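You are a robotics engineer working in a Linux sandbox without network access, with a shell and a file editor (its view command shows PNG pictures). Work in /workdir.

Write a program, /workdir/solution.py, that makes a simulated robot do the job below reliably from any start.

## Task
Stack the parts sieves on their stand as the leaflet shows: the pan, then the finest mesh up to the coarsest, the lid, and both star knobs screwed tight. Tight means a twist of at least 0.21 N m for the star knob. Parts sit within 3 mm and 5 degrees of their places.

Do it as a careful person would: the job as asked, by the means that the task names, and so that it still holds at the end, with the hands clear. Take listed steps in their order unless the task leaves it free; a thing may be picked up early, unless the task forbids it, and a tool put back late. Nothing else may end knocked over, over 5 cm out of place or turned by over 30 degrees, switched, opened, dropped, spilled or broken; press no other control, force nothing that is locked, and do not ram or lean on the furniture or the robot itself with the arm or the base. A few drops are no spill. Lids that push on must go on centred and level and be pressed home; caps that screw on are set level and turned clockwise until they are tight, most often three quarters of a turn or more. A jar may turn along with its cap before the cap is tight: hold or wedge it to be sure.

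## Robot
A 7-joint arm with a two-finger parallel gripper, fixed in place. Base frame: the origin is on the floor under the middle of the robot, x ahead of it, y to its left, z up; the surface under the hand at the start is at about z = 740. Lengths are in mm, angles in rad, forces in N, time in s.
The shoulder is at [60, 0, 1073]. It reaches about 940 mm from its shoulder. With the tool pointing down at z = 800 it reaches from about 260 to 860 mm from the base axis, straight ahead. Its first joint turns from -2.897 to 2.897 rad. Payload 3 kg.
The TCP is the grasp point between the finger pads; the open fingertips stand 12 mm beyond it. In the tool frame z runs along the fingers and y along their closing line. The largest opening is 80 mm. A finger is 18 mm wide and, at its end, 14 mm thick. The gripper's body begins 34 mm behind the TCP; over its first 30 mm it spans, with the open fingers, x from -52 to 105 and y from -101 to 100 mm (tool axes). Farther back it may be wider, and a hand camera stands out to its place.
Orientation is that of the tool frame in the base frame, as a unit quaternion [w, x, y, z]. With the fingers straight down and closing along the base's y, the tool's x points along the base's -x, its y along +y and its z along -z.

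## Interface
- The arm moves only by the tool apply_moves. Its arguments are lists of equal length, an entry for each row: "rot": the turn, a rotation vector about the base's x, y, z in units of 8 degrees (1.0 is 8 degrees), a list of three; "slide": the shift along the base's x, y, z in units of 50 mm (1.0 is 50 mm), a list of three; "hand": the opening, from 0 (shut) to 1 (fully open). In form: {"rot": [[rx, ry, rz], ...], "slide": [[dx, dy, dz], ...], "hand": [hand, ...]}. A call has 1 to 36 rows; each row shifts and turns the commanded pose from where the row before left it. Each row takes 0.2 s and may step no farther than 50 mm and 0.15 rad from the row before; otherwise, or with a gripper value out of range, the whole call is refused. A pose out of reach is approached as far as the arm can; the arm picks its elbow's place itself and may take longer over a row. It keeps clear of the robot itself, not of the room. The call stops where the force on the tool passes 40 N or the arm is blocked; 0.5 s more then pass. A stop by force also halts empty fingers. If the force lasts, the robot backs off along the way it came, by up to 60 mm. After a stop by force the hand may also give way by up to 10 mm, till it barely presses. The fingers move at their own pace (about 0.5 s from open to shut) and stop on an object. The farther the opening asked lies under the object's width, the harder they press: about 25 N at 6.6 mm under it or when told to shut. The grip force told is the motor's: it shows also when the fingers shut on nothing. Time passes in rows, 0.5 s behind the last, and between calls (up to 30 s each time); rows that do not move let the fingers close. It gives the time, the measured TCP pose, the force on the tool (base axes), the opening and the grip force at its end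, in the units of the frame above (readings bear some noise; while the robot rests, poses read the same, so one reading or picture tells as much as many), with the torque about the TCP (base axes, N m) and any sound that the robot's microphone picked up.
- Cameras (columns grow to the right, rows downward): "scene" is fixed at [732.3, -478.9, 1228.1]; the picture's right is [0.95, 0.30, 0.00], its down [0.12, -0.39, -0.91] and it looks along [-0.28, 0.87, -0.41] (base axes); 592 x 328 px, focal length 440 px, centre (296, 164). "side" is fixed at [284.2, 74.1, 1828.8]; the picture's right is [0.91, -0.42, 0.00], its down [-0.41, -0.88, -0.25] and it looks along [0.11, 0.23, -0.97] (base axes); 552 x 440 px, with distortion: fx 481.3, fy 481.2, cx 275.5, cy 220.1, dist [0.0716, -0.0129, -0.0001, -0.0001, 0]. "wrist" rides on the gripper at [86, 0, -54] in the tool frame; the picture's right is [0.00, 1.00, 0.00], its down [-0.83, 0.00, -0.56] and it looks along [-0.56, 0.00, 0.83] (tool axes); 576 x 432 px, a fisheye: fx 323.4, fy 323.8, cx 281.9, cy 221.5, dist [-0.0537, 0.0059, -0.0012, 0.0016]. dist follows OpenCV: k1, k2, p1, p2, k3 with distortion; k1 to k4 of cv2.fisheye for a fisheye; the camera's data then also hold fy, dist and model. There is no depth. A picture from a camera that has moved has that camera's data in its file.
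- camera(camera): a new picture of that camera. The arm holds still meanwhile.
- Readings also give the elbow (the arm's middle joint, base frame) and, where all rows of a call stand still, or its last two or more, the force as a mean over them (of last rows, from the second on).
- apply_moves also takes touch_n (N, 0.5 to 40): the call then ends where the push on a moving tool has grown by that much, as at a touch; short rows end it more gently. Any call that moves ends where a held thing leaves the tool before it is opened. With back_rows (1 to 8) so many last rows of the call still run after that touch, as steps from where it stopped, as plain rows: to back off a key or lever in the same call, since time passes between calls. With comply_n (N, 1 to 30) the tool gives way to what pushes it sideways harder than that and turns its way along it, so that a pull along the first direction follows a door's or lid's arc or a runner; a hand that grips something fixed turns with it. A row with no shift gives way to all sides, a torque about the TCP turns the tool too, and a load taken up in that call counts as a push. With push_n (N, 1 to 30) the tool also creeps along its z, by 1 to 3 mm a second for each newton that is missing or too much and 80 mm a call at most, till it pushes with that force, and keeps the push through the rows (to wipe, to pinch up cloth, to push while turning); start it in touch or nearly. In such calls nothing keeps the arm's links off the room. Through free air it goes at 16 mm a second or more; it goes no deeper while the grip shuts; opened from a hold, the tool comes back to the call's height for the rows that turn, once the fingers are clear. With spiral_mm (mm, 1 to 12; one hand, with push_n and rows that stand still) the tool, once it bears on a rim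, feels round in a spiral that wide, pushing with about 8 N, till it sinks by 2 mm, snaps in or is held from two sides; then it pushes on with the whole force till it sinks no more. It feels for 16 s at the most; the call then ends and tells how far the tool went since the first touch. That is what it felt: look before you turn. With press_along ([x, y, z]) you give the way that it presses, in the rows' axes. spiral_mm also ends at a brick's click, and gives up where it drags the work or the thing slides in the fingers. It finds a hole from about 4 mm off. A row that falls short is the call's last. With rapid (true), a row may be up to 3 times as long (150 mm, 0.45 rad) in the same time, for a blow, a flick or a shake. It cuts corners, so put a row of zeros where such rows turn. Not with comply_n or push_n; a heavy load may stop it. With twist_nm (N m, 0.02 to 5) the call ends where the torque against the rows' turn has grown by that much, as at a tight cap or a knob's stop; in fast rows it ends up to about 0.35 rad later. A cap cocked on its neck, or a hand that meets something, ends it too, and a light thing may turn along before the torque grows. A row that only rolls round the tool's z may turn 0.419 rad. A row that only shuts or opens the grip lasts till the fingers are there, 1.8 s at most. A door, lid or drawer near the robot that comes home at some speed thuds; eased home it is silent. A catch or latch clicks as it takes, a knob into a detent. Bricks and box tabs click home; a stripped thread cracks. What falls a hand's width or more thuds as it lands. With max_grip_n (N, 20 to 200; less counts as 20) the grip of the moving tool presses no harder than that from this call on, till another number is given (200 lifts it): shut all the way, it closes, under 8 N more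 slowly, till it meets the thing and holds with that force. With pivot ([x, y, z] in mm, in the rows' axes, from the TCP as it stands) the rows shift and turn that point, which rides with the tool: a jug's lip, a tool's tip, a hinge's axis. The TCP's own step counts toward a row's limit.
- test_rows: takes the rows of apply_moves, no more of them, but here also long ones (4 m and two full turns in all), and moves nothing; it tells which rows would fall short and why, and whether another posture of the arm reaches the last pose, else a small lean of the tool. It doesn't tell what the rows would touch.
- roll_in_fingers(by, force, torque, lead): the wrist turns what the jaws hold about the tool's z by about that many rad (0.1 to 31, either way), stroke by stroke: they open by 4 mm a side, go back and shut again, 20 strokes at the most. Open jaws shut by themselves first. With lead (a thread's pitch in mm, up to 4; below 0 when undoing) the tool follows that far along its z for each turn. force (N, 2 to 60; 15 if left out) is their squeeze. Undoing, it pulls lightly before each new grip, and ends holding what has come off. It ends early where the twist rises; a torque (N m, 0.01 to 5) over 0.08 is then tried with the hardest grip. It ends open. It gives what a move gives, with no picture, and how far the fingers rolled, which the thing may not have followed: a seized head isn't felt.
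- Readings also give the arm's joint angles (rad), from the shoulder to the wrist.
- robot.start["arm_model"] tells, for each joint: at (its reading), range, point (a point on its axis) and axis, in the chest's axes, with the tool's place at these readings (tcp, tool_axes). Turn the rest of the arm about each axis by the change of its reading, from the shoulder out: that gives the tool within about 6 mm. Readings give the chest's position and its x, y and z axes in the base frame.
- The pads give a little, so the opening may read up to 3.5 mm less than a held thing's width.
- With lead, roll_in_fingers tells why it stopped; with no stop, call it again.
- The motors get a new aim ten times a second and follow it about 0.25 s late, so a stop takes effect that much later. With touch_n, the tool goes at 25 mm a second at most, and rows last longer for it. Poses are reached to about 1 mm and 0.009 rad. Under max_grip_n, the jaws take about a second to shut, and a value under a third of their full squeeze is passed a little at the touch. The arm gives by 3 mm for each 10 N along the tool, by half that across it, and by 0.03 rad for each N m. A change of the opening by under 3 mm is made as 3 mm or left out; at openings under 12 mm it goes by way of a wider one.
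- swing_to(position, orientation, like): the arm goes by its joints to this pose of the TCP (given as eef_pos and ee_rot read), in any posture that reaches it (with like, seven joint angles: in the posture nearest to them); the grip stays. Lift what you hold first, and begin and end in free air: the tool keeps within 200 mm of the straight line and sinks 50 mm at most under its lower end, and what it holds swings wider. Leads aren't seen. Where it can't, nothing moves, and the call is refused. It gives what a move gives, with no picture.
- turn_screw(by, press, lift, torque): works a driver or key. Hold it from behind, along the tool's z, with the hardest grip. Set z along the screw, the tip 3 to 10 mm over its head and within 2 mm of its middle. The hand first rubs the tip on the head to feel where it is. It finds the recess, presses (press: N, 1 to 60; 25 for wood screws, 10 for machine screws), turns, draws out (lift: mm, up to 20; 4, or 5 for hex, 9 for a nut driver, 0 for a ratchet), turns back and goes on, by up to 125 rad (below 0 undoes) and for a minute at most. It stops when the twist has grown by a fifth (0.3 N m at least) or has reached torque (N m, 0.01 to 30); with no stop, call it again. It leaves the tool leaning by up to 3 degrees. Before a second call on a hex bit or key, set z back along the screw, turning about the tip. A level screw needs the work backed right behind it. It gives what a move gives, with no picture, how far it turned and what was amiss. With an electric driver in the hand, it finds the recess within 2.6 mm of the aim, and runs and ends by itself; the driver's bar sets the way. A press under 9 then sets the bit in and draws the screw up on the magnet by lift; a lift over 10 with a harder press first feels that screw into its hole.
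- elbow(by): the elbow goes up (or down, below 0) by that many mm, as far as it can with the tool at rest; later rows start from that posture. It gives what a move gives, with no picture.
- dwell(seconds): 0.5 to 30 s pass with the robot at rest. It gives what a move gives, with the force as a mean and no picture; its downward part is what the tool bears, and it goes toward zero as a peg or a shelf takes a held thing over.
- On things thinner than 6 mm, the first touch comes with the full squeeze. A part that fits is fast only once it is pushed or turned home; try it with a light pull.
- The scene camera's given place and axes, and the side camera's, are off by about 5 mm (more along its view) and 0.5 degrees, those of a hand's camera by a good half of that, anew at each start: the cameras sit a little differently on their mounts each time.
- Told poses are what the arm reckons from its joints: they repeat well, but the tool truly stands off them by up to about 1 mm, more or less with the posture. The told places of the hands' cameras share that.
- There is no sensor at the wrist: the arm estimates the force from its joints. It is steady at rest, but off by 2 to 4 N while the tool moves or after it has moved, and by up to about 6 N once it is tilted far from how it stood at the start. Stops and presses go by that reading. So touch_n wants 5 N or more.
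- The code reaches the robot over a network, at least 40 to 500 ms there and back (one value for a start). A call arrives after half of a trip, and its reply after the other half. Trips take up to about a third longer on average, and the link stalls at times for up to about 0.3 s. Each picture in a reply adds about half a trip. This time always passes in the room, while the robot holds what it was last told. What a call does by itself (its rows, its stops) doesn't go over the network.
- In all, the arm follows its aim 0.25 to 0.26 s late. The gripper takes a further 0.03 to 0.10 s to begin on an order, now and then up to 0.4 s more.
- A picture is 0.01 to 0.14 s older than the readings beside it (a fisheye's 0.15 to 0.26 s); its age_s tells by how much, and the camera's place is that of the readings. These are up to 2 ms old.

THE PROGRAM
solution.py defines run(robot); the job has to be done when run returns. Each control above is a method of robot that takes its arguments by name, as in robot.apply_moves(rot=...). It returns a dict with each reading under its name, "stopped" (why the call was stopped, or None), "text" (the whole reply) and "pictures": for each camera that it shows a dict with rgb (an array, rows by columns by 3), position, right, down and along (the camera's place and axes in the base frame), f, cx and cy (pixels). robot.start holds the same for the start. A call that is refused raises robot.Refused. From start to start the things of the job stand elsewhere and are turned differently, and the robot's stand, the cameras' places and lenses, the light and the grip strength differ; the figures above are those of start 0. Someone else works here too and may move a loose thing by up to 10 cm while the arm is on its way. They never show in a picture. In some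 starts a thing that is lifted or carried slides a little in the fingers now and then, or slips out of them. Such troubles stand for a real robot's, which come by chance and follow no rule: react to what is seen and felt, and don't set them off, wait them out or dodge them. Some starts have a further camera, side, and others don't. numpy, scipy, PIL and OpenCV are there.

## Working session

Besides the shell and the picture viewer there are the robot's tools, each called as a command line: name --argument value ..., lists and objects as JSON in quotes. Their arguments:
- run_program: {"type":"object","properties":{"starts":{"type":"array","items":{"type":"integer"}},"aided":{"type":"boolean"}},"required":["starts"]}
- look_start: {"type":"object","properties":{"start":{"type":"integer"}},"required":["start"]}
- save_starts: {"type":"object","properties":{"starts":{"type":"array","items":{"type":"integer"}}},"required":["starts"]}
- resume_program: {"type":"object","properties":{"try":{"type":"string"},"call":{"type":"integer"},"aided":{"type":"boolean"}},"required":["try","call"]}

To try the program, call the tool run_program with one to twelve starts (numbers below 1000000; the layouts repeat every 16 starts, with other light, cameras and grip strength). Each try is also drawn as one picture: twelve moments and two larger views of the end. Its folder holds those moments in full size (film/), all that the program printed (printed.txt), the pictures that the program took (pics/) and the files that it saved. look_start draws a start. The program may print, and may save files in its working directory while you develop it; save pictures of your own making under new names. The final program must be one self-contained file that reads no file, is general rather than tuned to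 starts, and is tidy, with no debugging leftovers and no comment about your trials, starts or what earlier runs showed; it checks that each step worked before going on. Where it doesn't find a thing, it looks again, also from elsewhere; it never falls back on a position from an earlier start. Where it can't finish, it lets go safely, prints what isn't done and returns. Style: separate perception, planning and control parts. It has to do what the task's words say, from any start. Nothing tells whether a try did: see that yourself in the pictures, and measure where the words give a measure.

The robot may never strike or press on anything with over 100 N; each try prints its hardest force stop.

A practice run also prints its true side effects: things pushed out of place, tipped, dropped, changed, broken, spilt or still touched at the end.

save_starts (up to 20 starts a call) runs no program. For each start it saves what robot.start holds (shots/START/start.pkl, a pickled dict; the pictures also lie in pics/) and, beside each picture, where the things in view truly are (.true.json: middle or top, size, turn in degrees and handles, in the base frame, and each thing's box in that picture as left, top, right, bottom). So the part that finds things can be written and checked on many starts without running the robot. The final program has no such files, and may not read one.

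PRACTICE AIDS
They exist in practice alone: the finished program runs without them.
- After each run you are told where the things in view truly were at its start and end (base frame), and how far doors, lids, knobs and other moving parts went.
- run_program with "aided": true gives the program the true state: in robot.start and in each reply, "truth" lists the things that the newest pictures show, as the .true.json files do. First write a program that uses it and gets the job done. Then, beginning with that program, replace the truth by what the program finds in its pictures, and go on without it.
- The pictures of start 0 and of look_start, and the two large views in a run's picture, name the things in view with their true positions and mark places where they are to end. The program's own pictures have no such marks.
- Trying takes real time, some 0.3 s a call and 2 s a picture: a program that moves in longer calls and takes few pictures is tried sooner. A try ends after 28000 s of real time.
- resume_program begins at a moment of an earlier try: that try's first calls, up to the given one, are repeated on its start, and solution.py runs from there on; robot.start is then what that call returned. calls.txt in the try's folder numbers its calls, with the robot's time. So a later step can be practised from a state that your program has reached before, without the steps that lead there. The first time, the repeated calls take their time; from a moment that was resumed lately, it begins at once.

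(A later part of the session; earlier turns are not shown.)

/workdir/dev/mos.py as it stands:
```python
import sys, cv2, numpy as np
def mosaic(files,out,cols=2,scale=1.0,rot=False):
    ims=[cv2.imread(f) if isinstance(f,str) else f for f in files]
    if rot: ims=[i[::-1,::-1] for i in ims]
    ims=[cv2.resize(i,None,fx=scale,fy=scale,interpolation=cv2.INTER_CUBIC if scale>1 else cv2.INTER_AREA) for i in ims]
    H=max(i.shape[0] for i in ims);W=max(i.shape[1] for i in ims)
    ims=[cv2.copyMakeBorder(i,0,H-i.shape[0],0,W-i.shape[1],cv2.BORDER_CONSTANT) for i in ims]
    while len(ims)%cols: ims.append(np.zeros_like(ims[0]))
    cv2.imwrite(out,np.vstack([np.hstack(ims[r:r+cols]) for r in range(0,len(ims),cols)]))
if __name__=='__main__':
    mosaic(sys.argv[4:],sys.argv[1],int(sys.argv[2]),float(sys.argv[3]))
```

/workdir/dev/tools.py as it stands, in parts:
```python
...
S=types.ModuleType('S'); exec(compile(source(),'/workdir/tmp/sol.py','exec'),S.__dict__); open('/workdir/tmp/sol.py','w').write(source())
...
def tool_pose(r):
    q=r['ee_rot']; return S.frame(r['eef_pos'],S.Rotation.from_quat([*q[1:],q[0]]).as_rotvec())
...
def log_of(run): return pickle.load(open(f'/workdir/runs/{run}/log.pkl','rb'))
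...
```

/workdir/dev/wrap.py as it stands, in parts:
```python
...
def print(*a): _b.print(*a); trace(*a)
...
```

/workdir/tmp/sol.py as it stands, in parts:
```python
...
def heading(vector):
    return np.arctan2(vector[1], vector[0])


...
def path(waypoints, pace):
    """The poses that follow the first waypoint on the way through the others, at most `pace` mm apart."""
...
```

View /workdir/runs/022_start3/film.png

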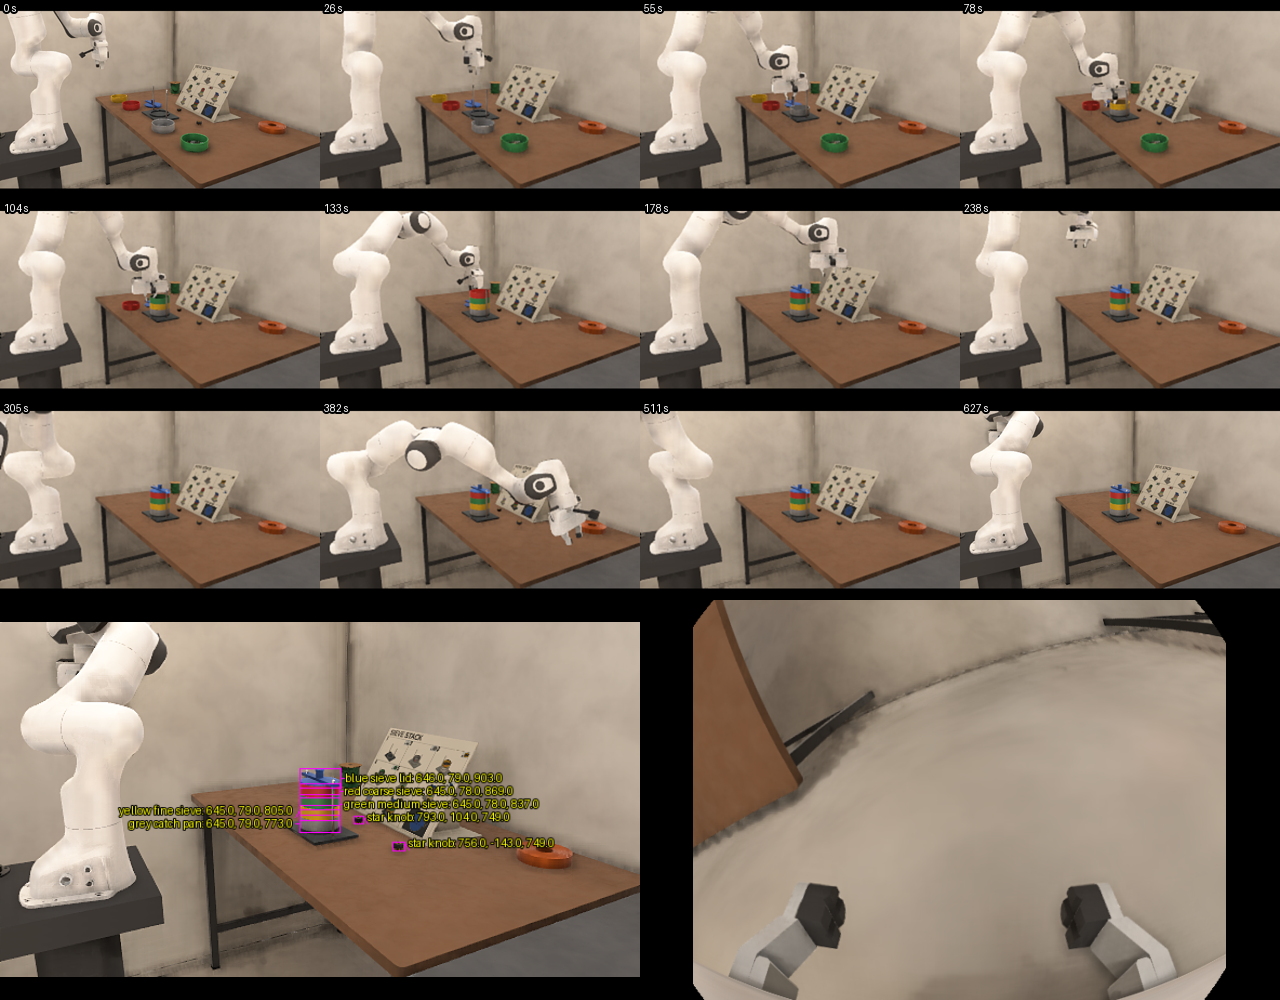

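```bash
cd /workdir; grep -v "apply\|pic " runs/022_start3/trace.txt | cut -c1-200 | sed -n '1,14p'; echo ...; awk '/offset first knob/{f=1} f' runs/022_start3/trace.txt | cut -c1-250 | head -50; grep -n "offset lid" runs/022_start3/trace.txt;  awk '/offset lid/{n++} n>=3' runs/022_start3/trace.txt | cut -c1-250 | head -60
```

```text
  23     calibrate 0.86/333 p [646.33  77.24 740.  ] yaw 89.8 tilt [0. 0.]
  45     calibrate 0.91/882 p [645.85  78.95 740.  ] yaw -90.2 tilt [0. 0.]
  45     see pan 0.83/194 p [ 557.59 -117.63  740.  ] yaw 0.0 tilt [0. 0.]
  45     see fine sieve 0.86/128 p [554.9  516.36 740.  ] yaw 0.0 tilt [0. 0.]
  46     see medium sieve 0.78/145 p [ 576.07 -347.17  740.  ] yaw 0.0 tilt [0. 0.]
  46     see coarse sieve 0.88/186 p [560.96 303.48 740.  ] yaw 0.0 tilt [0. 0.]
  47     see lid 0.78/202 p [710.82 292.98 740.  ] yaw 91.4 tilt [0. 0.]
  49     see first knob 0.25/60 p [ 654.65 -579.3   740.  ] yaw 22.0 tilt [0. 0.]
  52     see second knob 0.25/60 p [ 654.65 -579.3   740.  ] yaw 22.0 tilt [0. 0.]
  52     offset pan [ -88.26 -196.58  -13.7 ] 0.0
  61     see pan 0.92/179 p [ 557.65 -118.35  740.  ] yaw 0.0 tilt [0. 0.]
  71     held pan 0.88/128 p [-0.57  0.51 -0.85] yaw 0.0 tilt [ 0.26 -0.54]
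  77     held pan 0.88/118 p [-0.01  0.06 -0.03] yaw 0.0 tilt [-0.   -0.12]
  77     stand 0.84/80 p [645.15  78.71 740.  ] yaw -90.5 tilt [0. 0.]
...
130: 177     offset lid [  65.6   213.96 -141.7 ] 1.2074182697257333e-06
149: 202     offset lid [ 0.38 -0.44  1.19] 0.8297256039833093
155: 208     offset lid [0.69 0.81 0.98] 0.40571904965101935
 208     offset lid [0.69 0.81 0.98] 0.40571904965101935
 210 #111 apply 9  -> t 156.4 [511.2, 321.0, 1129.6] F [-0.2, 0.1, 0.2] M [-0.04, 0.01, -0.17] gap 37.2/0  
 211 #112 pic 33
 212 #114 apply 8  -> t 159.1 [608.7, 71.0, 1129.0] F [1.0, -0.7, -0.1] M [-0.11, -0.1, -0.16] gap 37.2/0  
 214 #115 pic 34
 216 #117 apply 8  -> t 161.8 [578.2, -195.7, 1129.1] F [0.6, -1.5, -0.3] M [-0.07, 0.14, -0.32] gap 37.2/0  
 217 #118 pic 35
 217     stand 0.88/919 p [645.22  77.16 740.  ] yaw -89.4 tilt [0. 0.]
 219     see second knob 0.66/168 p [ 756.53 -144.33  740.  ] yaw -12.9 tilt [0. 0.]
 220     spots [('0.35', array([763., -25., 900.])), ('0.32', array([ 754., -576.,  754.])), ('0.29', array([362.,  43., 754.])), ('0.29', array([-16., 470., 754.])), ('0.26', array([ 75., 449., 754.])), ('0.25', array([ 397., -524.,  754.]))]
 224 #120 apply 8  -> t 169.0 [758.3, -23.0, 987.8] F [1.7, -0.4, -0.1] M [0.04, 0.13, -0.16] gap 37.2/0  
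 225 #121 pic 36 ('blue siev', [646.0, 79.0], 882.0, -90.0, 0)
 227 #123 apply 16  -> t 174.1 [761.7, -30.6, 988.1] F [0.5, 1.4, -0.6] M [0.03, -0.05, -0.09] gap 37.2/0  
 228 #124 pic 37
 232     tumbled first knob [763.22 -25.34 900.  ] 2 0.50/102 p [779.24 -96.3  951.91] yaw -172.4 tilt [26.58 20.67]
 236 #126 apply 21  -> t 182.8 [384.4, 33.1, 838.7] F [-0.3, -1.0, -0.3] M [-0.06, 0.14, -0.3] gap 37.2/0  
 237 #127 pic 38
 239     tumbled first knob [362.  43. 754.] 1 0.54/97 p [310.68  44.55 886.23] yaw 162.8 tilt [26.82 49.22]
 242 #129 apply 16  -> t 189.6 [395.9, -438.8, 1129.8] F [-0.2, -0.9, 1.2] M [0.09, -0.04, -0.32] gap 37.2/0  
 244 #130 pic 39
 246 #132 apply 27  -> t 196.2 [272.2, 511.9, 1129.7] F [-1.5, -0.8, -0.4] M [0.09, -0.17, -0.13] gap 37.2/0  
 247 #133 pic 40
 250     spots [('0.37', array([-240., -482.,  754.])), ('0.35', array([763., -25., 900.])), ('0.33', array([-314.,  624.,  754.])), ('0.32', array([ 754., -576.,  754.])), ('0.32', array([-121., -458.,  754.])), ('0.31', array([-338.,  561.,  754.])
 255 #135 apply 36  -> t 207.2 [14.2, -558.3, 884.7] F [0.0, 0.4, -1.0] M [0.04, -0.18, -0.09] gap 37.2/0  
 256 #136 apply 7  -> t 209.4 [-235.2, -478.6, 842.2] F [1.7, -0.5, -1.3] M [-0.02, 0.19, -0.21] gap 37.2/0  
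 258 #137 pic 41
 259 #139 apply 16  -> t 213.7 [-244.0, -477.5, 842.2] F [0.5, -1.1, 0.6] M [0.01, -0.1, -0.16] gap 37.2/0  
 260 #140 pic 42
 263     tumbled first knob [-240. -482.  754.] 2 0.05/253 p [-220.65 -439.06  810.96] yaw 5.3 tilt [ 12.64 -51.72]
 268 #142 apply 36  -> t 225.3 [679.9, -142.8, 1041.9] F [1.6, 0.4, -0.5] M [-0.1, 0.26, -0.14] gap 37.2/0  
 271 #143 apply 36  -> t 231.7 [147.0, 692.0, 1042.0] F [1.0, -0.2, 0.3] M [0.13, 0.03, -0.19] gap 37.2/0 stopped in row 29: the force on the tool passed its limit at 40 N (the 
 271 Setback: stopped in row 29: the force on the tool passed its limit at 40 N (the readings are from after the stop); the commanded pose is now the measured one.
 272 #144 apply 1  -> t 232.8 [146.8, 692.1, 1041.7] F [0.6, 0.0, 0.5] M [0.09, 0.0, -0.17] gap 53.4/0  
 272 #145 apply 6  -> t 234.6 [149.2, 692.7, 1108.6] F [1.8, -13.3, -6.9] M [0.56, 0.1, -0.43] gap 53.4/0  
 274 #147 apply 15  -> t 238.4 [510.8, 322.7, 1133.0] F [0.4, 0.8, -1.8] M [-0.37, 0.06, 0.12] gap 53.4/0  
 275 #148 pic 43
 276 #150 apply 8  -> t 241.3 [607.9, 71.4, 1129.8] F [0.0, -0.8, 0.0] M [-0.02, 0.02, -0.22] gap 53.4/0  
 277 #151 pic 44
 278 #153 apply 8  -> t 244.1 [577.6, -195.1, 1129.4] F [1.2, -1.5, 0.3] M [0.1, -0.11, -0.17] gap 53.4/0  
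 279 #154 pic 45
 280     stand 0.87/916 p [645.43  77.57 740.  ] yaw -89.5 tilt [0. 0.]
 280     see second knob 0.66/172 p [ 757.03 -144.05  740.  ] yaw -13.8 tilt [0. 0.]
 282     spots [('0.39', array([763., -25., 900.])), ('0.31', array([ 744., -576.,  754.])), ('0.29', array([-104.,  516.,  754.])), ('0.27', array([358.,  40., 754.])), ('0.26', array([749., -30., 929.])), ('0.25', array([302., 176., 754.]))]
 284 #156 apply 8  -> t 249.3 [758.0, -22.1, 988.1] F [1.2, 0.0, -0.8] M [-0.1, 0.09, -0.17] gap 53.4/0  
 284 #157 pic 46 ('blue siev', [646.0, 79.0], 882.0, -90.0, 0)
 286 #159 apply 16  -> t 253.6 [760.8, -30.0, 987.7] F [1.1, 0.6, -0.1] M [-0.05, 0.1, -0.25] gap 53.4/0  
 287 #160 pic 47
 291     tumbled first knob [763.43 -24.93 900.  ] 2 0.36/129 p [783.35 -94.45 943.61] yaw -160.5 tilt [24.71 21.47]
 295 #162 apply 36  -> t 265.3 [-105.2, 509.7, 841.9] F [0.0, -0.9, -0.8] M [0.09, -0.2, -0.25] gap 53.4/0  
 296 #163 pic 48
 297 #165 apply 16  -> t 269.7 [-98.9, 516.1, 842.1] F [0.6, 0.9, -0.3] M [-0.15, -0.12, -0.23] gap 53.4/0  
 298 #166 pic 49
 301     tumbled first knob [-103.5  515.5  754. ] 2 0.00/176 p [-105.58  521.12  741.28] yaw -9.7 tilt [  4.3  -14.23]
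 305 #168 apply 36  -> t 280.4 [394.1, -439.3, 1129.0] F [1.0, -0.1, 0.5] M [0.01, 0.18, -0.14] gap 53.4/0  
 306 #169 pic 50
 309 #171 apply 27  -> t 287.1 [272.7, 511.6, 1129.2] F [1.1, 0.4, 0.3] M [-0.01, 0.18, -0.22] gap 53.4/0  
 310 #172 pic 51
 313     spots [('0.39', array([763., -25., 900.])), ('0.35', array([-244., -486.,  754.])), ('0.34', array([-303.,  620.,  754.])), ('0.32', array([-331.,  561.,  754.])), ('0.32', array([-121., -461.,  754.])), ('0.31', array([ 744., -576.,  754.])
 317 #174 apply 36  -> t 298.5 [51.3, -564.8, 887.5] F [0.3, 0.5, -0.3] M [-0.05, -0.1, -0.19] gap 53.4/0  
 318 #175 apply 8  -> t 300.9 [-239.6, -482.4, 842.2] F [0.8, 2.2, 1.1] M [-0.33, -0.01, -0.28] gap 53.4/0  
```

```bash
cd /workdir; awk '/offset lid/{n++} n>=1' runs/022_start9/trace.txt | cut -c1-250 | head -40; echo; echo =====13;  awk '/offset second knob/{n++} n>=1' runs/022_start13/trace.txt | cut -c1-210 | grep -v "apply 1  ->\|apply 2  ->" | head -150
```

```text
 170     offset lid [-143.3   375.31 -141.7 ] 0.0
 171 Setback: there is no room to take the lid.
 172 #93 apply 1  -> t 123.0 [493.5, 416.3, 949.5] F [-1.3, 0.1, -0.3] M [0.08, -0.12, -0.03] gap 48.4/0  
 173 #94 apply 6  -> t 124.8 [493.2, 416.3, 1020.0] F [-1.3, -0.2, -0.1] M [0.23, -0.03, -0.18] gap 48.4/0  
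 175 #96 apply 11  -> t 127.8 [247.6, 527.0, 1117.5] F [-1.0, 0.6, 0.9] M [-0.07, -0.03, -0.11] gap 48.4/0  
 176 #97 pic 28
 178 #99 apply 8  -> t 130.3 [473.3, 376.4, 1117.7] F [-0.1, 1.2, 0.8] M [0.02, -0.17, -0.16] gap 48.4/0  
 179 #100 pic 29
 180 #102 apply 8  -> t 132.9 [601.9, 138.4, 1117.8] F [-1.1, 1.0, -0.2] M [0.0, 0.01, -0.15] gap 48.4/0  
 181 #103 pic 30
 182     stand 0.90/755 p [541.05 441.76 740.  ] yaw -45.0 tilt [0. 0.]
 182     see first knob 0.60/35 p [1057.67   50.16  736.42] yaw 36.8 tilt [ 20.42 -25.3 ]
 182     see second knob 0.82/191 p [494.2  275.67 740.  ] yaw 26.0 tilt [0. 0.]
 183     spots [('0.60', array([395., 815., 755.]))]
 185 #105 apply 8  -> t 136.9 [592.8, -169.3, 1117.8] F [-0.1, 1.1, -0.7] M [0.02, -0.04, -0.17] gap 48.4/0  
 186 #106 pic 31
 190 #108 apply 28  -> t 143.8 [-60.2, 545.7, 1118.0] F [-0.8, 1.5, -0.3] M [0.04, -0.09, -0.12] gap 48.4/0  
 191 #109 pic 32
 192     spots [('0.62', array([395., 815., 755.]))]
 192 Setback: the lid was not found.
 193 #110 apply 1  -> t 146.0 [-59.9, 545.8, 1118.0] F [-0.7, 1.3, -0.5] M [0.05, -0.09, -0.12] gap 64.4/0  
 194 #111 apply 6  -> t 147.8 [-65.0, 567.8, 1183.5] F [-0.5, -0.2, -0.5] M [0.18, -0.06, -0.14] gap 64.4/0  
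 195 #113 apply 9  -> t 150.6 [247.9, 525.7, 1117.3] F [-1.2, 0.2, 1.7] M [0.19, -0.03, -0.24] gap 64.4/0  
 196 #114 pic 33
 198 #116 apply 8  -> t 153.3 [473.1, 376.2, 1117.2] F [-1.0, 0.7, 0.4] M [0.12, -0.12, 0.03] gap 64.4/0  
 199 #117 pic 34
 201 #119 apply 8  -> t 155.8 [602.0, 138.0, 1117.6] F [-0.2, 0.4, 0.5] M [0.09, -0.03, -0.13] gap 64.4/0  
 202 #120 pic 35
 202     stand 0.89/757 p [540.76 441.06 740.  ] yaw -45.0 tilt [0. 0.]
 202     see first knob 0.66/62 p [1072.44   39.28  724.71] yaw 34.1 tilt [ 21.33 -25.24]
 202     see second knob 0.82/190 p [493.89 274.88 740.  ] yaw 25.5 tilt [0. 0.]
 203     spots [('0.59', array([395., 815., 755.]))]
 205 #122 apply 8  -> t 159.8 [592.5, -169.4, 1117.4] F [-0.5, 1.6, 0.2] M [-0.03, 0.08, -0.05] gap 64.4/0  
 206 #123 pic 36
 210 #125 apply 28  -> t 166.4 [-60.2, 546.1, 1118.0] F [0.3, -0.2, 1.4] M [0.22, -0.05, -0.17] gap 64.4/0  
 211 #126 pic 37
 212     spots [('0.61', array([395., 815., 755.]))]
 212 Setback: the lid was not found.
 213 #127 apply 1  -> t 168.6 [-59.9, 546.2, 1117.8] F [0.0, -0.3, 0.9] M [0.19, -0.06, -0.17] gap 80.0/0  
 214 #128 apply 6  -> t 170.4 [-64.9, 567.4, 1182.9] F [-1.3, 0.3, -0.1] M [0.03, -0.17, -0.16] gap 80.0/0  

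=====13
 268     offset second knob [ 181.43  -44.26 -168.3 ] 1.7075472925031877e-06
 271 #129 apply 24  -> t 220.0 [668.3, 307.7, 825.0] F [-0.6, -0.3, -0.1] M [-0.01, -0.06, -0.07] gap 44.4/0  
 272 #130 pic 37 ('star knob', [670.0, 307.0], 740.0, 106.0, 0)
 272     see second knob 0.78/96 p [669.47 307.35 740.  ] yaw 47.9 tilt [0. 0.]
 273 #131 apply 6  -> t 222.8 [668.9, 308.0, 789.7] F [-0.8, 0.6, -0.4] M [-0.22, -0.15, 0.01] gap 44.4/0  
 274 #132 apply 10 {'touch_n': 8} -> t 225.6 [669.0, 308.2, 755.4] F [0.1, 0.3, 1.2] M [-0.12, -0.01, 0.15] gap 44.4/0  
 277 #134 apply 3  -> t 228.8 [668.7, 307.8, 774.3] F [0.2, 0.7, -0.9] M [-0.22, 0.1, -0.03] gap 27.6/29  
 278 #135 pic 38 ('star knob', [669.0, 307.0], 759.0, 106.0, 0)
 278     held second knob 0.85/114 p [ 0.48  0.34 -1.07] yaw -0.8 tilt [0.22 0.57]
 282 #137 apply 12  -> t 233.1 [487.1, 351.1, 943.6] F [0.3, 0.7, -0.8] M [-0.19, 0.04, -0.04] gap 27.6/29  
 283 #138 pic 39 ('blue siev', [435.0, 407.0], 882.0, -45.0, 0) ('star knob', [488.0, 350.0], 929.0, 124.0, 1)
 283     held second knob 0.87/111 p [-0.51 -0.84  0.55] yaw 0.2 tilt [0.21 0.15]
 284     stand 0.88/428 p [434.76 405.83 740.  ] yaw -45.2 tilt [0. 0.]
 288 #140 apply 8 {'touch_n': 6} -> t 237.6 [488.8, 352.3, 923.6] F [0.3, 2.2, 0.7] M [0.02, -0.07, 0.0] gap 27.6/28 stopped in row 7: the force on the tool changed by as much as was aske 
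 288     depth [ 0.11  1.08 -0.22]
 299 #141 apply 23 {'push_n': 5, 'twist_nm': 0.35} -> t 243.1 [489.3, 351.4, 923.1] F [1.9, 0.5, 4.2] M [-0.07, 0.02, 0.04] gap 27.6/29  
 301 #142 apply 5 {'touch_n': 6} -> t 244.8 [489.3, 351.4, 923.1] F [0.9, 0.0, -0.3] M [-0.04, -0.01, 0.04] gap 27.6/29 stopped in row 5: the force on the tool changed by as much as was aske 
 304 #144 apply 6  -> t 248.1 [488.4, 351.9, 993.1] F [0.3, -0.4, 0.0] M [-0.01, -0.06, -0.1] gap 43.8/0  
 305 #145 pic 40 ('red coars', [434.0, 406.0], 850.0, 48.0, 0) ('blue siev', [435.0, 407.0], 882.0, -45.0, 0) ('star knob', [381.0, 461.0], 908.0, -98.0, 0) ('star knob', [489.0, 352.0], 908.0, -55.0, 0)
 305     stand 0.86/109 p [433.51 406.24 740.  ] yaw -45.5 tilt [0. 0.]
 305     see second knob 0.80/92 p [488.88 351.17 906.03] yaw -116.3 tilt [ 2.85 -2.32]
 305     offset second knob [ 1.37 -0.17 -2.27] 3.68153670161273
 309 #147 apply 34  -> t 256.9 [488.1, 352.2, 992.7] F [-0.6, -0.8, -0.3] M [0.0, -0.26, 0.05] gap 43.8/0  
 310 #148 pic 41 ('star knob', [489.0, 352.0], 908.0, -55.0, 0)
 311     stand 0.88/548 p [433.94 406.42 740.  ] yaw -45.3 tilt [0. 0.]
 312 #149 apply 5  -> t 259.7 [488.5, 352.6, 942.7] F [-0.2, 0.5, -1.2] M [-0.14, -0.13, -0.08] gap 43.8/0  
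 314 #152 apply 7 {'touch_n': 8} -> t 264.0 [489.8, 351.6, 922.9] F [-0.1, 1.0, -0.1] M [-0.21, 0.0, -0.05] gap 43.8/0  
 324 #154 apply 11 {'twist_nm': 0.28} -> t 269.1 [489.0, 352.4, 922.4] F [-5.8, 1.5, 1.1] M [-0.09, -0.36, 0.03] gap 28.3/29  
 327 #156 apply 13  -> t 274.3 [489.9, 351.2, 923.4] F [0.1, 1.2, 1.7] M [-0.25, -0.07, -0.02] gap 44.4/0  
 328 #157 apply 2 {'touch_n': 8} -> t 275.6 [489.9, 351.3, 922.5] F [0.0, 1.2, 1.3] M [-0.22, -0.02, 0.0] gap 44.4/0  
 338 #159 apply 13 {'twist_nm': 0.28} -> t 280.8 [489.2, 351.7, 921.5] F [-4.5, 2.0, 0.1] M [-0.26, -0.14, -0.04] gap 27.6/29  
 341 #161 apply 13  -> t 285.9 [490.2, 351.4, 922.4] F [-0.1, -0.8, 0.5] M [0.01, -0.08, 0.06] gap 43.8/0  
 342 #162 apply 2 {'touch_n': 8} -> t 287.2 [490.0, 351.7, 921.5] F [-0.1, -0.7, 0.3] M [-0.04, -0.07, 0.13] gap 43.8/0  
 349 #164 apply 13 {'twist_nm': 0.28} -> t 291.8 [488.9, 352.1, 920.4] F [-3.2, 1.9, 0.3] M [0.01, -0.24, -0.13] gap 28.3/29  
 351 #166 apply 13  -> t 296.5 [489.9, 351.7, 921.8] F [-0.5, -0.5, -0.1] M [0.01, -0.03, -0.16] gap 43.4/0  
 352 #167 apply 2 {'touch_n': 8} -> t 297.7 [489.8, 351.7, 920.6] F [0.1, -0.7, 0.2] M [-0.02, 0.04, -0.07] gap 43.4/0  
 361 #169 apply 13 {'twist_nm': 0.28} -> t 302.9 [488.8, 352.0, 919.7] F [-3.3, 1.5, 0.8] M [-0.05, 0.04, 0.02] gap 28.3/29  
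 367 #171 apply 13  -> t 307.7 [489.7, 351.5, 920.4] F [0.5, 0.2, -0.9] M [-0.11, 0.15, -0.01] gap 43.4/0  
 368 #172 apply 2 {'touch_n': 8} -> t 308.9 [489.6, 351.0, 919.6] F [0.8, 0.2, -1.0] M [-0.08, 0.15, -0.04] gap 43.4/0  
 385 #174 apply 13 {'twist_nm': 0.28} -> t 313.6 [489.3, 351.6, 918.6] F [-3.6, -1.5, -0.2] M [0.08, -0.01, -0.03] gap 27.6/29  
 392 #176 apply 13  -> t 318.2 [489.8, 351.3, 919.9] F [-0.2, -1.0, 1.1] M [0.04, 0.02, -0.06] gap 43.8/0  
 393 #177 apply 2 {'touch_n': 8} -> t 319.4 [489.8, 351.4, 918.7] F [-0.5, 0.2, 1.1] M [-0.15, -0.07, 0.0] gap 43.8/0  
 404 #179 apply 6 {'twist_nm': 0.28} -> t 322.7 [489.3, 351.5, 918.4] F [-6.0, -1.5, 2.3] M [0.05, -0.21, 0.15] gap 28.7/29  
 404     screwed second knob False 7.301347759883015
 410 #181 apply 6  -> t 326.8 [489.5, 351.7, 988.3] F [1.5, 0.4, -0.9] M [-0.09, 0.21, -0.15] gap 44.4/0  
 412 #183 apply 15  -> t 330.9 [381.3, 462.0, 993.7] F [0.0, 0.5, -0.2] M [-0.19, -0.03, -0.18] gap 44.4/0  
 413 #184 pic 42 ('blue siev', [436.0, 406.0], 882.0, -45.0, 0) ('star knob', [381.0, 461.0], 908.0, -98.0, 0)
 413     stand 0.85/594 p [434.46 405.51 740.  ] yaw -45.6 tilt [0. 0.]
 415 #185 apply 5  -> t 333.9 [381.6, 460.9, 944.1] F [0.0, -0.2, 0.4] M [-0.02, -0.17, 0.03] gap 44.4/0  
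 416 #188 apply 6 {'touch_n': 8} -> t 338.1 [381.5, 460.8, 924.1] F [1.3, 0.0, 1.1] M [-0.2, 0.07, 0.09] gap 44.4/0  
 426 #190 apply 11 {'twist_nm': 0.28} -> t 343.0 [379.9, 461.3, 923.6] F [-4.5, -1.1, 0.0] M [0.18, -0.04, -0.07] gap 28.7/29  
 429 #192 apply 13  -> t 347.7 [381.5, 461.0, 924.0] F [0.5, 0.7, 0.1] M [-0.1, 0.1, 0.05] gap 43.8/0  
 429 #193 apply 2 {'touch_n': 8} -> t 348.9 [382.2, 460.9, 921.4] F [-0.7, 0.2, 0.7] M [-0.1, -0.03, 0.01] gap 43.8/0  
 438 #195 apply 13 {'twist_nm': 0.28} -> t 353.6 [380.3, 461.6, 920.4] F [-5.1, 0.0, 0.5] M [0.07, -0.24, -0.06] gap 28.3/29  
 441 #197 apply 13  -> t 358.7 [382.5, 460.5, 921.6] F [0.8, 1.0, 0.9] M [-0.23, 0.07, -0.07] gap 44.4/0  
 441 #198 apply 2 {'touch_n': 8} -> t 359.9 [380.8, 461.4, 920.3] F [0.3, 0.9, 0.3] M [-0.14, 0.06, 0.01] gap 44.4/0  
 451 #200 apply 13 {'twist_nm': 0.28} -> t 364.6 [380.5, 461.5, 919.2] F [-3.3, -2.1, -1.2] M [-0.2, -0.09, -0.19] gap 27.6/29  
 455 #202 apply 13  -> t 369.2 [381.4, 461.1, 920.6] F [1.0, 0.5, -0.5] M [-0.11, 0.17, -0.04] gap 43.8/0  
 455 #203 apply 2 {'touch_n': 8} -> t 370.5 [381.1, 461.4, 919.5] F [0.4, 0.6, -0.1] M [-0.06, -0.01, -0.06] gap 43.8/0  
 473 #205 apply 13 {'twist_nm': 0.28} -> t 375.1 [380.4, 461.4, 918.6] F [-1.8, -2.4, 0.3] M [0.13, 0.11, -0.08] gap 28.7/30  
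 478 #207 apply 13  -> t 379.8 [381.0, 461.3, 919.6] F [-0.3, -0.2, 1.4] M [-0.1, -0.06, -0.07] gap 43.8/0  
 479 #208 apply 2 {'touch_n': 8} -> t 381.1 [382.2, 460.6, 919.8] F [-0.5, 0.0, 0.9] M [-0.13, -0.01, -0.06] gap 43.8/0  
 500 #210 apply 13 {'twist_nm': 0.28} -> t 387.4 [380.7, 461.5, 918.6] F [-2.2, 2.1, 0.7] M [-0.05, 0.2, -0.18] gap 28.3/29  
 503 #212 apply 13  -> t 392.1 [382.1, 460.9, 919.9] F [0.2, 0.9, -0.9] M [-0.1, 0.04, 0.04] gap 44.4/0  
 503 #213 apply 2 {'touch_n': 8} -> t 393.4 [380.9, 461.5, 917.5] F [0.0, -0.2, -0.7] M [-0.14, 0.08, 0.04] gap 44.4/0  
 511 #215 apply 6 {'twist_nm': 0.28} -> t 397.3 [381.0, 461.0, 917.0] F [-0.7, -0.2, 0.3] M [-0.18, 0.09, -0.02] gap 27.6/28  
 511     screwed first knob False 7.300145325311291
 514 #217 apply 6  -> t 400.8 [380.9, 461.4, 987.2] F [0.4, -0.5, -0.7] M [-0.11, -0.01, -0.07] gap 43.8/0  
 515 #219 apply 15  -> t 405.0 [489.6, 350.1, 987.4] F [-0.6, 0.8, -0.6] M [-0.16, 0.01, -0.03] gap 43.8/0  
 516 #220 pic 43 ('blue siev', [436.0, 406.0], 882.0, -46.0, 0) ('star knob', [489.0, 352.0], 902.0, 166.0, 0)
 516     stand 0.81/602 p [434.16 405.82 740.  ] yaw -45.5 tilt [0. 0.]
 517 #221 apply 5  -> t 407.9 [488.9, 350.7, 936.8] F [-0.1, -0.3, -0.1] M [-0.09, 0.03, 0.05] gap 43.8/0  
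 518 #224 apply 6 {'touch_n': 8} -> t 412.0 [489.0, 350.9, 917.6] F [0.4, -0.1, 0.6] M [0.02, -0.07, 0.0] gap 43.8/0  
 527 #226 apply 9 {'twist_nm': 0.28} -> t 415.8 [489.9, 352.3, 917.1] F [4.4, 7.5, -0.3] M [-0.19, 0.11, 0.02] gap 28.3/29  
 527     screwed second knob False 8.000913204904236
 531 #228 apply 6  -> t 419.9 [488.1, 351.1, 987.5] F [-0.1, 1.3, -1.5] M [-0.27, 0.03, -0.21] gap 44.4/0  
 533 #230 apply 31  -> t 427.3 [380.9, 461.1, 987.2] F [0.4, 0.2, -1.0] M [-0.05, 0.08, -0.04] gap 44.4/0  
 534 #231 pic 44 ('star knob', [381.0, 461.0], 902.0, 126.0, 0)
 534     stand 0.82/602 p [434.44 405.42 740.  ] yaw -45.6 tilt [0. 0.]
 535 #232 apply 5  -> t 430.2 [380.8, 461.1, 937.5] F [-0.9, -0.2, -0.1] M [-0.03, -0.08, -0.01] gap 44.4/0  
 537 #235 apply 6 {'touch_n': 8} -> t 434.3 [381.9, 460.6, 917.5] F [0.3, -0.6, 2.1] M [-0.11, 0.07, -0.01] gap 44.4/0  
 544 #237 apply 9 {'twist_nm': 0.28} -> t 438.2 [381.3, 461.9, 917.0] F [-1.0, 2.7, 1.1] M [-0.09, -0.08, 0.0] gap 28.7/28  
 544     screwed first knob False 8.00238690210233
 546 #239 apply 6  -> t 441.4 [381.7, 460.2, 987.2] F [0.8, -0.8, 0.0] M [-0.12, 0.05, 0.08] gap 44.4/0  
 548 #241 apply 23  -> t 447.2 [489.8, 350.0, 986.9] F [0.8, -0.1, -0.9] M [-0.1, 0.06, -0.03] gap 44.4/0  
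 549 #242 pic 45 ('star knob', [490.0, 352.0], 902.0, -36.0, 0)
 550     stand 0.76/626 p [434.79 406.05 740.  ] yaw -45.6 tilt [0. 0.]
 551 #243 apply 5  -> t 450.0 [490.3, 349.9, 936.7] F [-0.7, 0.3, -0.2] M [-0.21, -0.17, -0.03] gap 44.4/0  
 552 #246 apply 6 {'touch_n': 8} -> t 454.0 [490.3, 350.1, 917.3] F [0.8, -0.7, 1.5] M [-0.09, 0.04, 0.05] gap 44.4/0  
 562 #248 apply 9 {'twist_nm': 0.28} -> t 458.4 [490.3, 351.9, 917.0] F [2.6, 2.2, 0.4] M [0.0, 0.25, -0.01] gap 28.3/29  
 562     screwed second knob False 8.699379545014722
 565 #250 apply 6  -> t 462.1 [489.6, 350.4, 987.2] F [-0.2, -0.4, 0.5] M [-0.16, -0.06, -0.08] gap 44.4/0  
 567 #252 apply 31  -> t 469.5 [381.5, 461.5, 987.2] F [1.3, 0.1, -0.4] M [-0.17, 0.02, -0.18] gap 44.4/0  
 568 #253 pic 46 ('blue siev', [437.0, 407.0], 882.0, -46.0, 0) ('star knob', [383.0, 462.0], 902.0, -76.0, 0)
 569     stand 0.81/592 p [435.45 406.52 740.  ] yaw -45.8 tilt [0. 0.]
 570 #254 apply 5  -> t 472.4 [382.8, 462.1, 937.5] F [-0.2, -1.1, 0.1] M [-0.02, 0.03, -0.1] gap 44.4/0  
 571 #257 apply 6 {'touch_n': 8} -> t 476.5 [382.9, 462.1, 917.1] F [0.1, -0.4, -0.3] M [-0.19, 0.03, 0.0] gap 44.4/0  
 580 #259 apply 9 {'twist_nm': 0.28} -> t 481.8 [382.2, 462.2, 916.9] F [0.0, 0.4, 1.0] M [-0.17, -0.06, 0.1] gap 28.7/29  
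 580     screwed first knob False 8.699792971791794
 582 #261 apply 6  -> t 485.0 [382.2, 462.1, 986.7] F [0.9, -0.9, -0.2] M [-0.01, -0.05, 0.04] gap 44.4/0  
 584 #263 apply 23  -> t 490.8 [491.2, 351.1, 987.0] F [-0.5, -0.9, -0.4] M [-0.07, 0.02, -0.08] gap 44.4/0  
 585 #264 pic 47 ('star knob', [490.0, 352.0], 901.0, 121.0, 0)
 585     stand 0.80/559 p [436.06 406.92 740.  ] yaw -45.8 tilt [0. 0.]
 586 #265 apply 5  -> t 493.6 [491.7, 350.9, 937.0] F [0.0, -1.0, 0.2] M [-0.04, -0.05, -0.03] gap 44.4/0  
 587 #268 apply 7 {'touch_n': 8} -> t 498.0 [490.7, 351.5, 915.9] F [0.6, 1.0, 0.3] M [-0.19, -0.04, -0.11] gap 44.4/0  
 592 #270 apply 9 {'twist_nm': 0.28} -> t 501.0 [490.9, 351.6, 916.0] F [1.5, 0.5, 0.2] M [0.04, -0.17, -0.05] gap 27.6/27 stopped in row 3: the torque grew by the amount asked; the commanded p 
 592     screwed second knob True 8.769062801002292
 594 #272 apply 6  -> t 504.3 [490.3, 351.6, 985.9] F [0.5, 0.0, 1.5] M [-0.07, 0.04, -0.05] gap 43.8/0  
 595 #274 apply 7  -> t 507.1 [382.8, 462.4, 986.2] F [-0.1, -1.1, 0.2] M [0.0, -0.15, -0.08] gap 43.8/0  
 595 #275 pic 48 ('blue siev', [437.0, 407.0], 882.0, -46.0, 0) ('star knob', [383.0, 462.0], 901.0, 83.0, 0)
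 596     stand 0.81/600 p [436.2  406.69 740.  ] yaw -46.0 tilt [0. 0.]
 597 #276 apply 5  -> t 510.1 [383.0, 462.3, 935.8] F [-0.7, 0.7, 0.3] M [-0.21, -0.18, -0.05] gap 43.8/0  
 598 #279 apply 6 {'touch_n': 8} -> t 514.2 [382.9, 462.4, 916.3] F [-1.1, -0.4, 0.1] M [-0.01, 0.0, 0.11] gap 43.8/0  
 602 #281 apply 9 {'twist_nm': 0.28} -> t 517.4 [383.2, 462.1, 916.5] F [2.4, -0.7, 1.1] M [-0.23, -0.07, -0.14] gap 27.6/26 stopped in row 4: the torque grew by the amount asked; the commanded p 
 602     screwed first knob True 8.84697047875602
 604 #283 apply 6  -> t 520.6 [382.7, 462.2, 986.7] F [-0.4, -0.9, -0.6] M [0.07, -0.03, -0.12] gap 43.8/0  
 605 #285 apply 10  -> t 523.9 [382.1, 463.6, 985.4] F [-0.7, 0.3, -1.9] M [-0.22, -0.08, -0.04] gap 43.8/0  
 606 #286 pic 49 ('blue siev', [437.0, 407.0], 882.0, -46.0, 0) ('star knob', [383.0, 462.0], 901.0, 54.0, 0)
 607     stand 0.76/603 p [435.87 406.77 740.  ] yaw -46.0 tilt [0. 0.]
 607 #287 apply 5  -> t 527.0 [383.9, 462.5, 935.7] F [0.2, -0.8, 0.2] M [-0.01, 0.16, 0.07] gap 43.8/0  
 609 #290 apply 6 {'touch_n': 8} -> t 531.1 [384.1, 462.5, 915.9] F [-0.9, 0.6, 0.1] M [-0.22, -0.11, 0.08] gap 43.8/0  
 612     twist first knob 0.09
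 613     twist first knob 0.07
 615     twist first knob -0.21
 617     twist first knob 0.5900000000000001
 618     twist first knob 0.27
 620     twist first knob 0.5700000000000001
 622 #299 apply 6  -> t 542.1 [383.6, 462.5, 986.0] F [0.0, -0.6, 0.2] M [-0.05, -0.05, 0.02] gap 43.8/0  
 623 #301 apply 8  -> t 545.0 [491.5, 350.6, 986.6] F [-0.7, -0.2, 0.1] M [-0.12, 0.0, 0.15] gap 43.8/0  
 624 #302 pic 50 ('blue siev', [437.0, 407.0], 882.0, -46.0, 0) ('star knob', [490.0, 352.0], 901.0, 91.0, 0)
 624     stand 0.74/596 p [435.99 406.08 740.  ] yaw -46.1 tilt [0. 0.]
 625 #303 apply 5  -> t 547.9 [491.4, 349.5, 936.5] F [1.7, 0.2, -1.0] M [-0.25, 0.04, -0.05] gap 43.8/0  
 626 #306 apply 6 {'touch_n': 8} -> t 552.1 [491.5, 350.0, 916.1] F [0.1, -0.7, 0.3] M [0.13, 0.0, 0.1] gap 43.8/0  
 629     twist second knob 0.13999999999999999
 631     twist second knob 0.03
 632     twist second knob 0.009999999999999995
 634     twist second knob 0.39
 635     twist second knob 0.26
 637     twist second knob 0.24
 639     twist second knob 0.3
 640     twist second knob -0.09000000000000001
 642     twist second knob -0.2
 644     twist second knob 0.27999999999999997
 645     twist second knob 0.32
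 647     twist second knob 0.13999999999999999
 648     twist second knob 0.04999999999999999
 650     twist second knob -0.16
 652     twist second knob 0.35
 653     twist second knob 0.22999999999999998
 655     twist second knob 0.16999999999999998
```

```bash
cd /workdir; grep -h "screwed\|twist [fs]" runs/022_start0/trace.txt | cut -c1-60 | tr '\n' ';' | sed 's/  */ /g'; echo; python3 - <<'E'
import sys; sys.path.insert(0,'/workdir/dev')
from tools import *
for run,a,b in (('022_start13',286,345),('022_start0',340,388)):
    L=log_of(run); print(run)
    for i,(n,kw,r) in list(enumerate(L))[a:b]:
        if n=='camera': print(i,[(t['centre'],t['yaw'],t['yaw']%60) for t in r['truth'] if 'knob' in t['name']])
        if 'eef_pos' in r and r['grasp_force']>5:
            t=tool_pose(r); y=np.degrees(S.heading(-t[:3,0])); print(i,'yaw %.1f mod %.0f gap %.1f/%.0f Mz %.2f'%(y,y%60,r['finger_gap'],r['grasp_force'],r['moment'][2]),r['ft_force'],kw.get('twist_nm',''))
E
```

```text
 421 screwed second knob False 7.3003545335781155; 513 screwed first knob False 7.300382743225441; 529 screwed second knob False 8.001467996879228; 545 screwed first knob False 7.999259225224364; 561 screwed second knob False 8.700339731351733; 575 screwed first knob False 8.699254022789546; 586 screwed second knob True 8.786619377334773; 595 screwed first knob True 8.83495394061049; 604 twist first knob 0.45999999999999996; 605 twist first knob 0.37; 613 twist second knob 0.33; 614 twist second knob 0.09; 615 twist second knob 0.12; 616 twist second knob 0.46; 617 twist second knob 0.31; 619 twist second knob 0.15; 620 twist second knob 0.24999999999999997; 621 twist second knob 0.16999999999999998; 622 twist second knob 0.52; 632 twist first knob 0.26; 633 twist first knob 0.15999999999999998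; 634 twist first knob -0.07; 636 twist first knob 0.31; 637 twist first knob 0.32; 638 twist first knob 0.15999999999999998; 639 twist first knob 0.13; 641 twist first knob -0.060000000000000005; 642 twist first knob 0.45; 643 twist first knob 0.38;
022_start13
286 [([383.0, 462.0, 910.0], 54.0, 54.0), ([490.0, 352.0, 910.0], 91.0, 31.0)]
291 yaw -137.9 mod 42 gap 28.3/29 Mz -0.10 [-1.5, 3.7, 0.5] 
292 yaw -145.0 mod 35 gap 28.7/29 Mz 0.05 [-1.9, 1.5, 0.2] 
293 yaw -152.8 mod 27 gap 28.3/29 Mz 0.03 [-0.9, 3.2, 1.5] 
294 yaw -160.5 mod 19 gap 27.6/29 Mz -0.25 [-0.9, 0.3, 0.9] 
295 yaw -167.1 mod 13 gap 27.6/29 Mz 0.55 [0.7, -1.8, 0.0] 
296 yaw -174.4 mod 6 gap 27.6/29 Mz 0.23 [-1.4, -1.2, 1.7] 
297 yaw 178.2 mod 58 gap 27.6/29 Mz 0.53 [1.3, -0.3, 0.4] 
302 [([383.0, 462.0, 910.0], 36.0, 36.0), ([490.0, 352.0, 910.0], 91.0, 31.0)]
307 yaw -136.2 mod 44 gap 28.3/29 Mz 0.21 [-3.4, 1.6, 0.6] 
308 yaw -143.3 mod 37 gap 28.7/29 Mz 0.21 [-5.0, 1.7, 1.4] 
309 yaw -151.1 mod 29 gap 28.3/29 Mz 0.10 [-3.9, 1.8, 1.1] 
310 yaw -158.9 mod 21 gap 27.6/29 Mz 0.08 [-2.9, 1.0, -0.2] 
311 yaw -165.2 mod 15 gap 27.6/29 Mz 0.46 [-2.2, 2.8, 0.3] 
312 yaw -172.7 mod 7 gap 27.6/29 Mz 0.33 [-2.8, 3.4, -0.9] 
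313 yaw 179.4 mod 59 gap 28.7/30 Mz 0.31 [-1.7, 4.6, -0.8] 
314 yaw 171.7 mod 52 gap 28.7/29 Mz 0.37 [-1.4, 4.5, -0.1] 
315 yaw 164.3 mod 44 gap 28.3/30 Mz -0.02 [-3.0, 3.6, 0.3] 
316 yaw 156.5 mod 36 gap 27.6/29 Mz -0.13 [-0.3, 3.0, 1.0] 
317 yaw 149.7 mod 30 gap 28.0/29 Mz 0.35 [-1.0, 1.9, 1.7] 
318 yaw 142.3 mod 22 gap 28.7/29 Mz 0.39 [1.5, 3.1, -0.3] 
319 yaw 134.5 mod 14 gap 28.7/29 Mz 0.21 [-0.5, -1.5, 0.8] 
320 yaw 126.8 mod 7 gap 28.3/29 Mz 0.12 [-0.2, -3.2, 0.1] 
321 yaw 119.3 mod 59 gap 27.6/29 Mz -0.09 [-0.6, -0.8, 0.2] 
322 yaw 112.7 mod 53 gap 28.0/29 Mz 0.42 [0.3, -1.9, 0.8] 
323 yaw 105.0 mod 45 gap 28.7/29 Mz 0.30 [-3.0, -4.6, 1.0] 
324 yaw 97.5 mod 38 gap 28.7/29 Mz 0.24 [-5.0, -1.2, 1.5] 
325 yaw 89.6 mod 30 gap 28.3/29 Mz 0.04 [-3.4, -1.8, 0.3] 
326 yaw 82.1 mod 22 gap 27.6/29 Mz -0.03 [-5.3, 0.8, 0.7] 
327 yaw 75.5 mod 15 gap 28.0/29 Mz 0.32 [-5.4, -1.1, 1.1] 
328 yaw 67.6 mod 8 gap 28.7/30 Mz 0.21 [-6.3, -1.2, 1.0] 
329 yaw 60.3 mod 0 gap 28.7/29 Mz 0.27 [-7.4, -1.9, 0.8] 
330 yaw 52.3 mod 52 gap 28.3/29 Mz 0.06 [-4.1, 2.0, 0.5] 
331 yaw 44.8 mod 45 gap 27.6/29 Mz -0.08 [-5.2, 0.6, 1.8] 
332 yaw 38.2 mod 38 gap 28.0/29 Mz 0.33 [-5.3, 0.0, 1.2] 
337 [([383.0, 462.0, 910.0], 36.0, 36.0), ([490.0, 352.0, 910.0], 79.0, 19.0)]
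340 [([383.0, 462.0, 910.0], 36.0, 36.0), ([490.0, 352.0, 910.0], 79.0, 19.0)]
343 [([383.0, 462.0, 910.0], 36.0, 36.0), ([490.0, 352.0, 910.0], 79.0, 19.0)]
022_start0
342 yaw -167.7 mod 12 gap 27.6/25 Mz -0.04 [2.2, 2.9, -0.3] 
343 yaw -174.3 mod 6 gap 27.6/25 Mz 0.49 [1.7, 0.5, 0.4] 
344 yaw 178.4 mod 58 gap 27.6/25 Mz 0.40 [-0.1, -0.2, 1.7] 
349 [([380.0, 461.0, 910.0], 143.0, 23.0), ([489.0, 352.0, 910.0], 90.0, 30.0)]
354 yaw -137.8 mod 42 gap 28.6/25 Mz 0.20 [0.7, 0.8, 1.0] 
355 yaw -144.8 mod 35 gap 28.8/25 Mz 0.37 [2.1, -1.4, 1.5] 
356 yaw -152.6 mod 27 gap 28.4/25 Mz 0.13 [3.6, 0.5, 0.1] 
357 yaw -160.4 mod 20 gap 27.6/25 Mz 0.16 [1.0, -1.1, 1.8] 
358 yaw -166.9 mod 13 gap 28.0/25 Mz 0.50 [3.7, -1.0, -0.9] 
359 yaw -174.5 mod 6 gap 28.6/25 Mz 0.35 [0.9, -2.8, -0.2] 
360 yaw 177.7 mod 58 gap 28.8/26 Mz 0.19 [1.9, -3.7, -1.2] 
361 yaw 170.2 mod 50 gap 28.6/24 Mz 0.29 [0.5, -3.5, 0.9] 
362 yaw 162.6 mod 43 gap 27.8/24 Mz 0.21 [0.0, -6.4, 1.5] 
363 yaw 155.9 mod 36 gap 27.8/25 Mz 0.56 [0.4, -4.7, 0.5] 
368 [([380.0, 461.0, 910.0], 143.0, 23.0), ([489.0, 352.0, 910.0], 87.0, 27.0)]
373 yaw -121.2 mod 59 gap 28.6/25 Mz 0.21 [0.3, -0.6, 0.3] 
374 yaw -128.6 mod 51 gap 28.8/25 Mz 0.31 [1.1, 0.6, 0.4] 
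375 yaw -136.0 mod 44 gap 28.4/25 Mz 0.21 [1.0, 0.5, -0.7] 
376 yaw -143.6 mod 36 gap 27.6/23 Mz -0.02 [-0.1, 0.1, 1.5] 
377 yaw -150.5 mod 30 gap 28.0/23 Mz 0.36 [1.2, 0.3, -0.3] 
378 yaw -158.0 mod 22 gap 28.8/25 Mz 0.37 [0.6, -0.4, 0.1] 
379 yaw -165.4 mod 15 gap 28.8/25 Mz 0.21 [1.1, -3.8, 0.5] 
380 yaw -173.2 mod 7 gap 28.4/25 Mz 0.18 [2.0, -2.3, 0.1] 
381 yaw 179.0 mod 59 gap 27.6/23 Mz -0.01 [4.0, -3.4, -0.4] 
382 yaw 172.2 mod 52 gap 28.0/23 Mz 0.50 [1.4, -2.4, 0.1] 
383 yaw 164.7 mod 45 gap 28.8/24 Mz 0.43 [0.5, -3.7, 0.2] 
```

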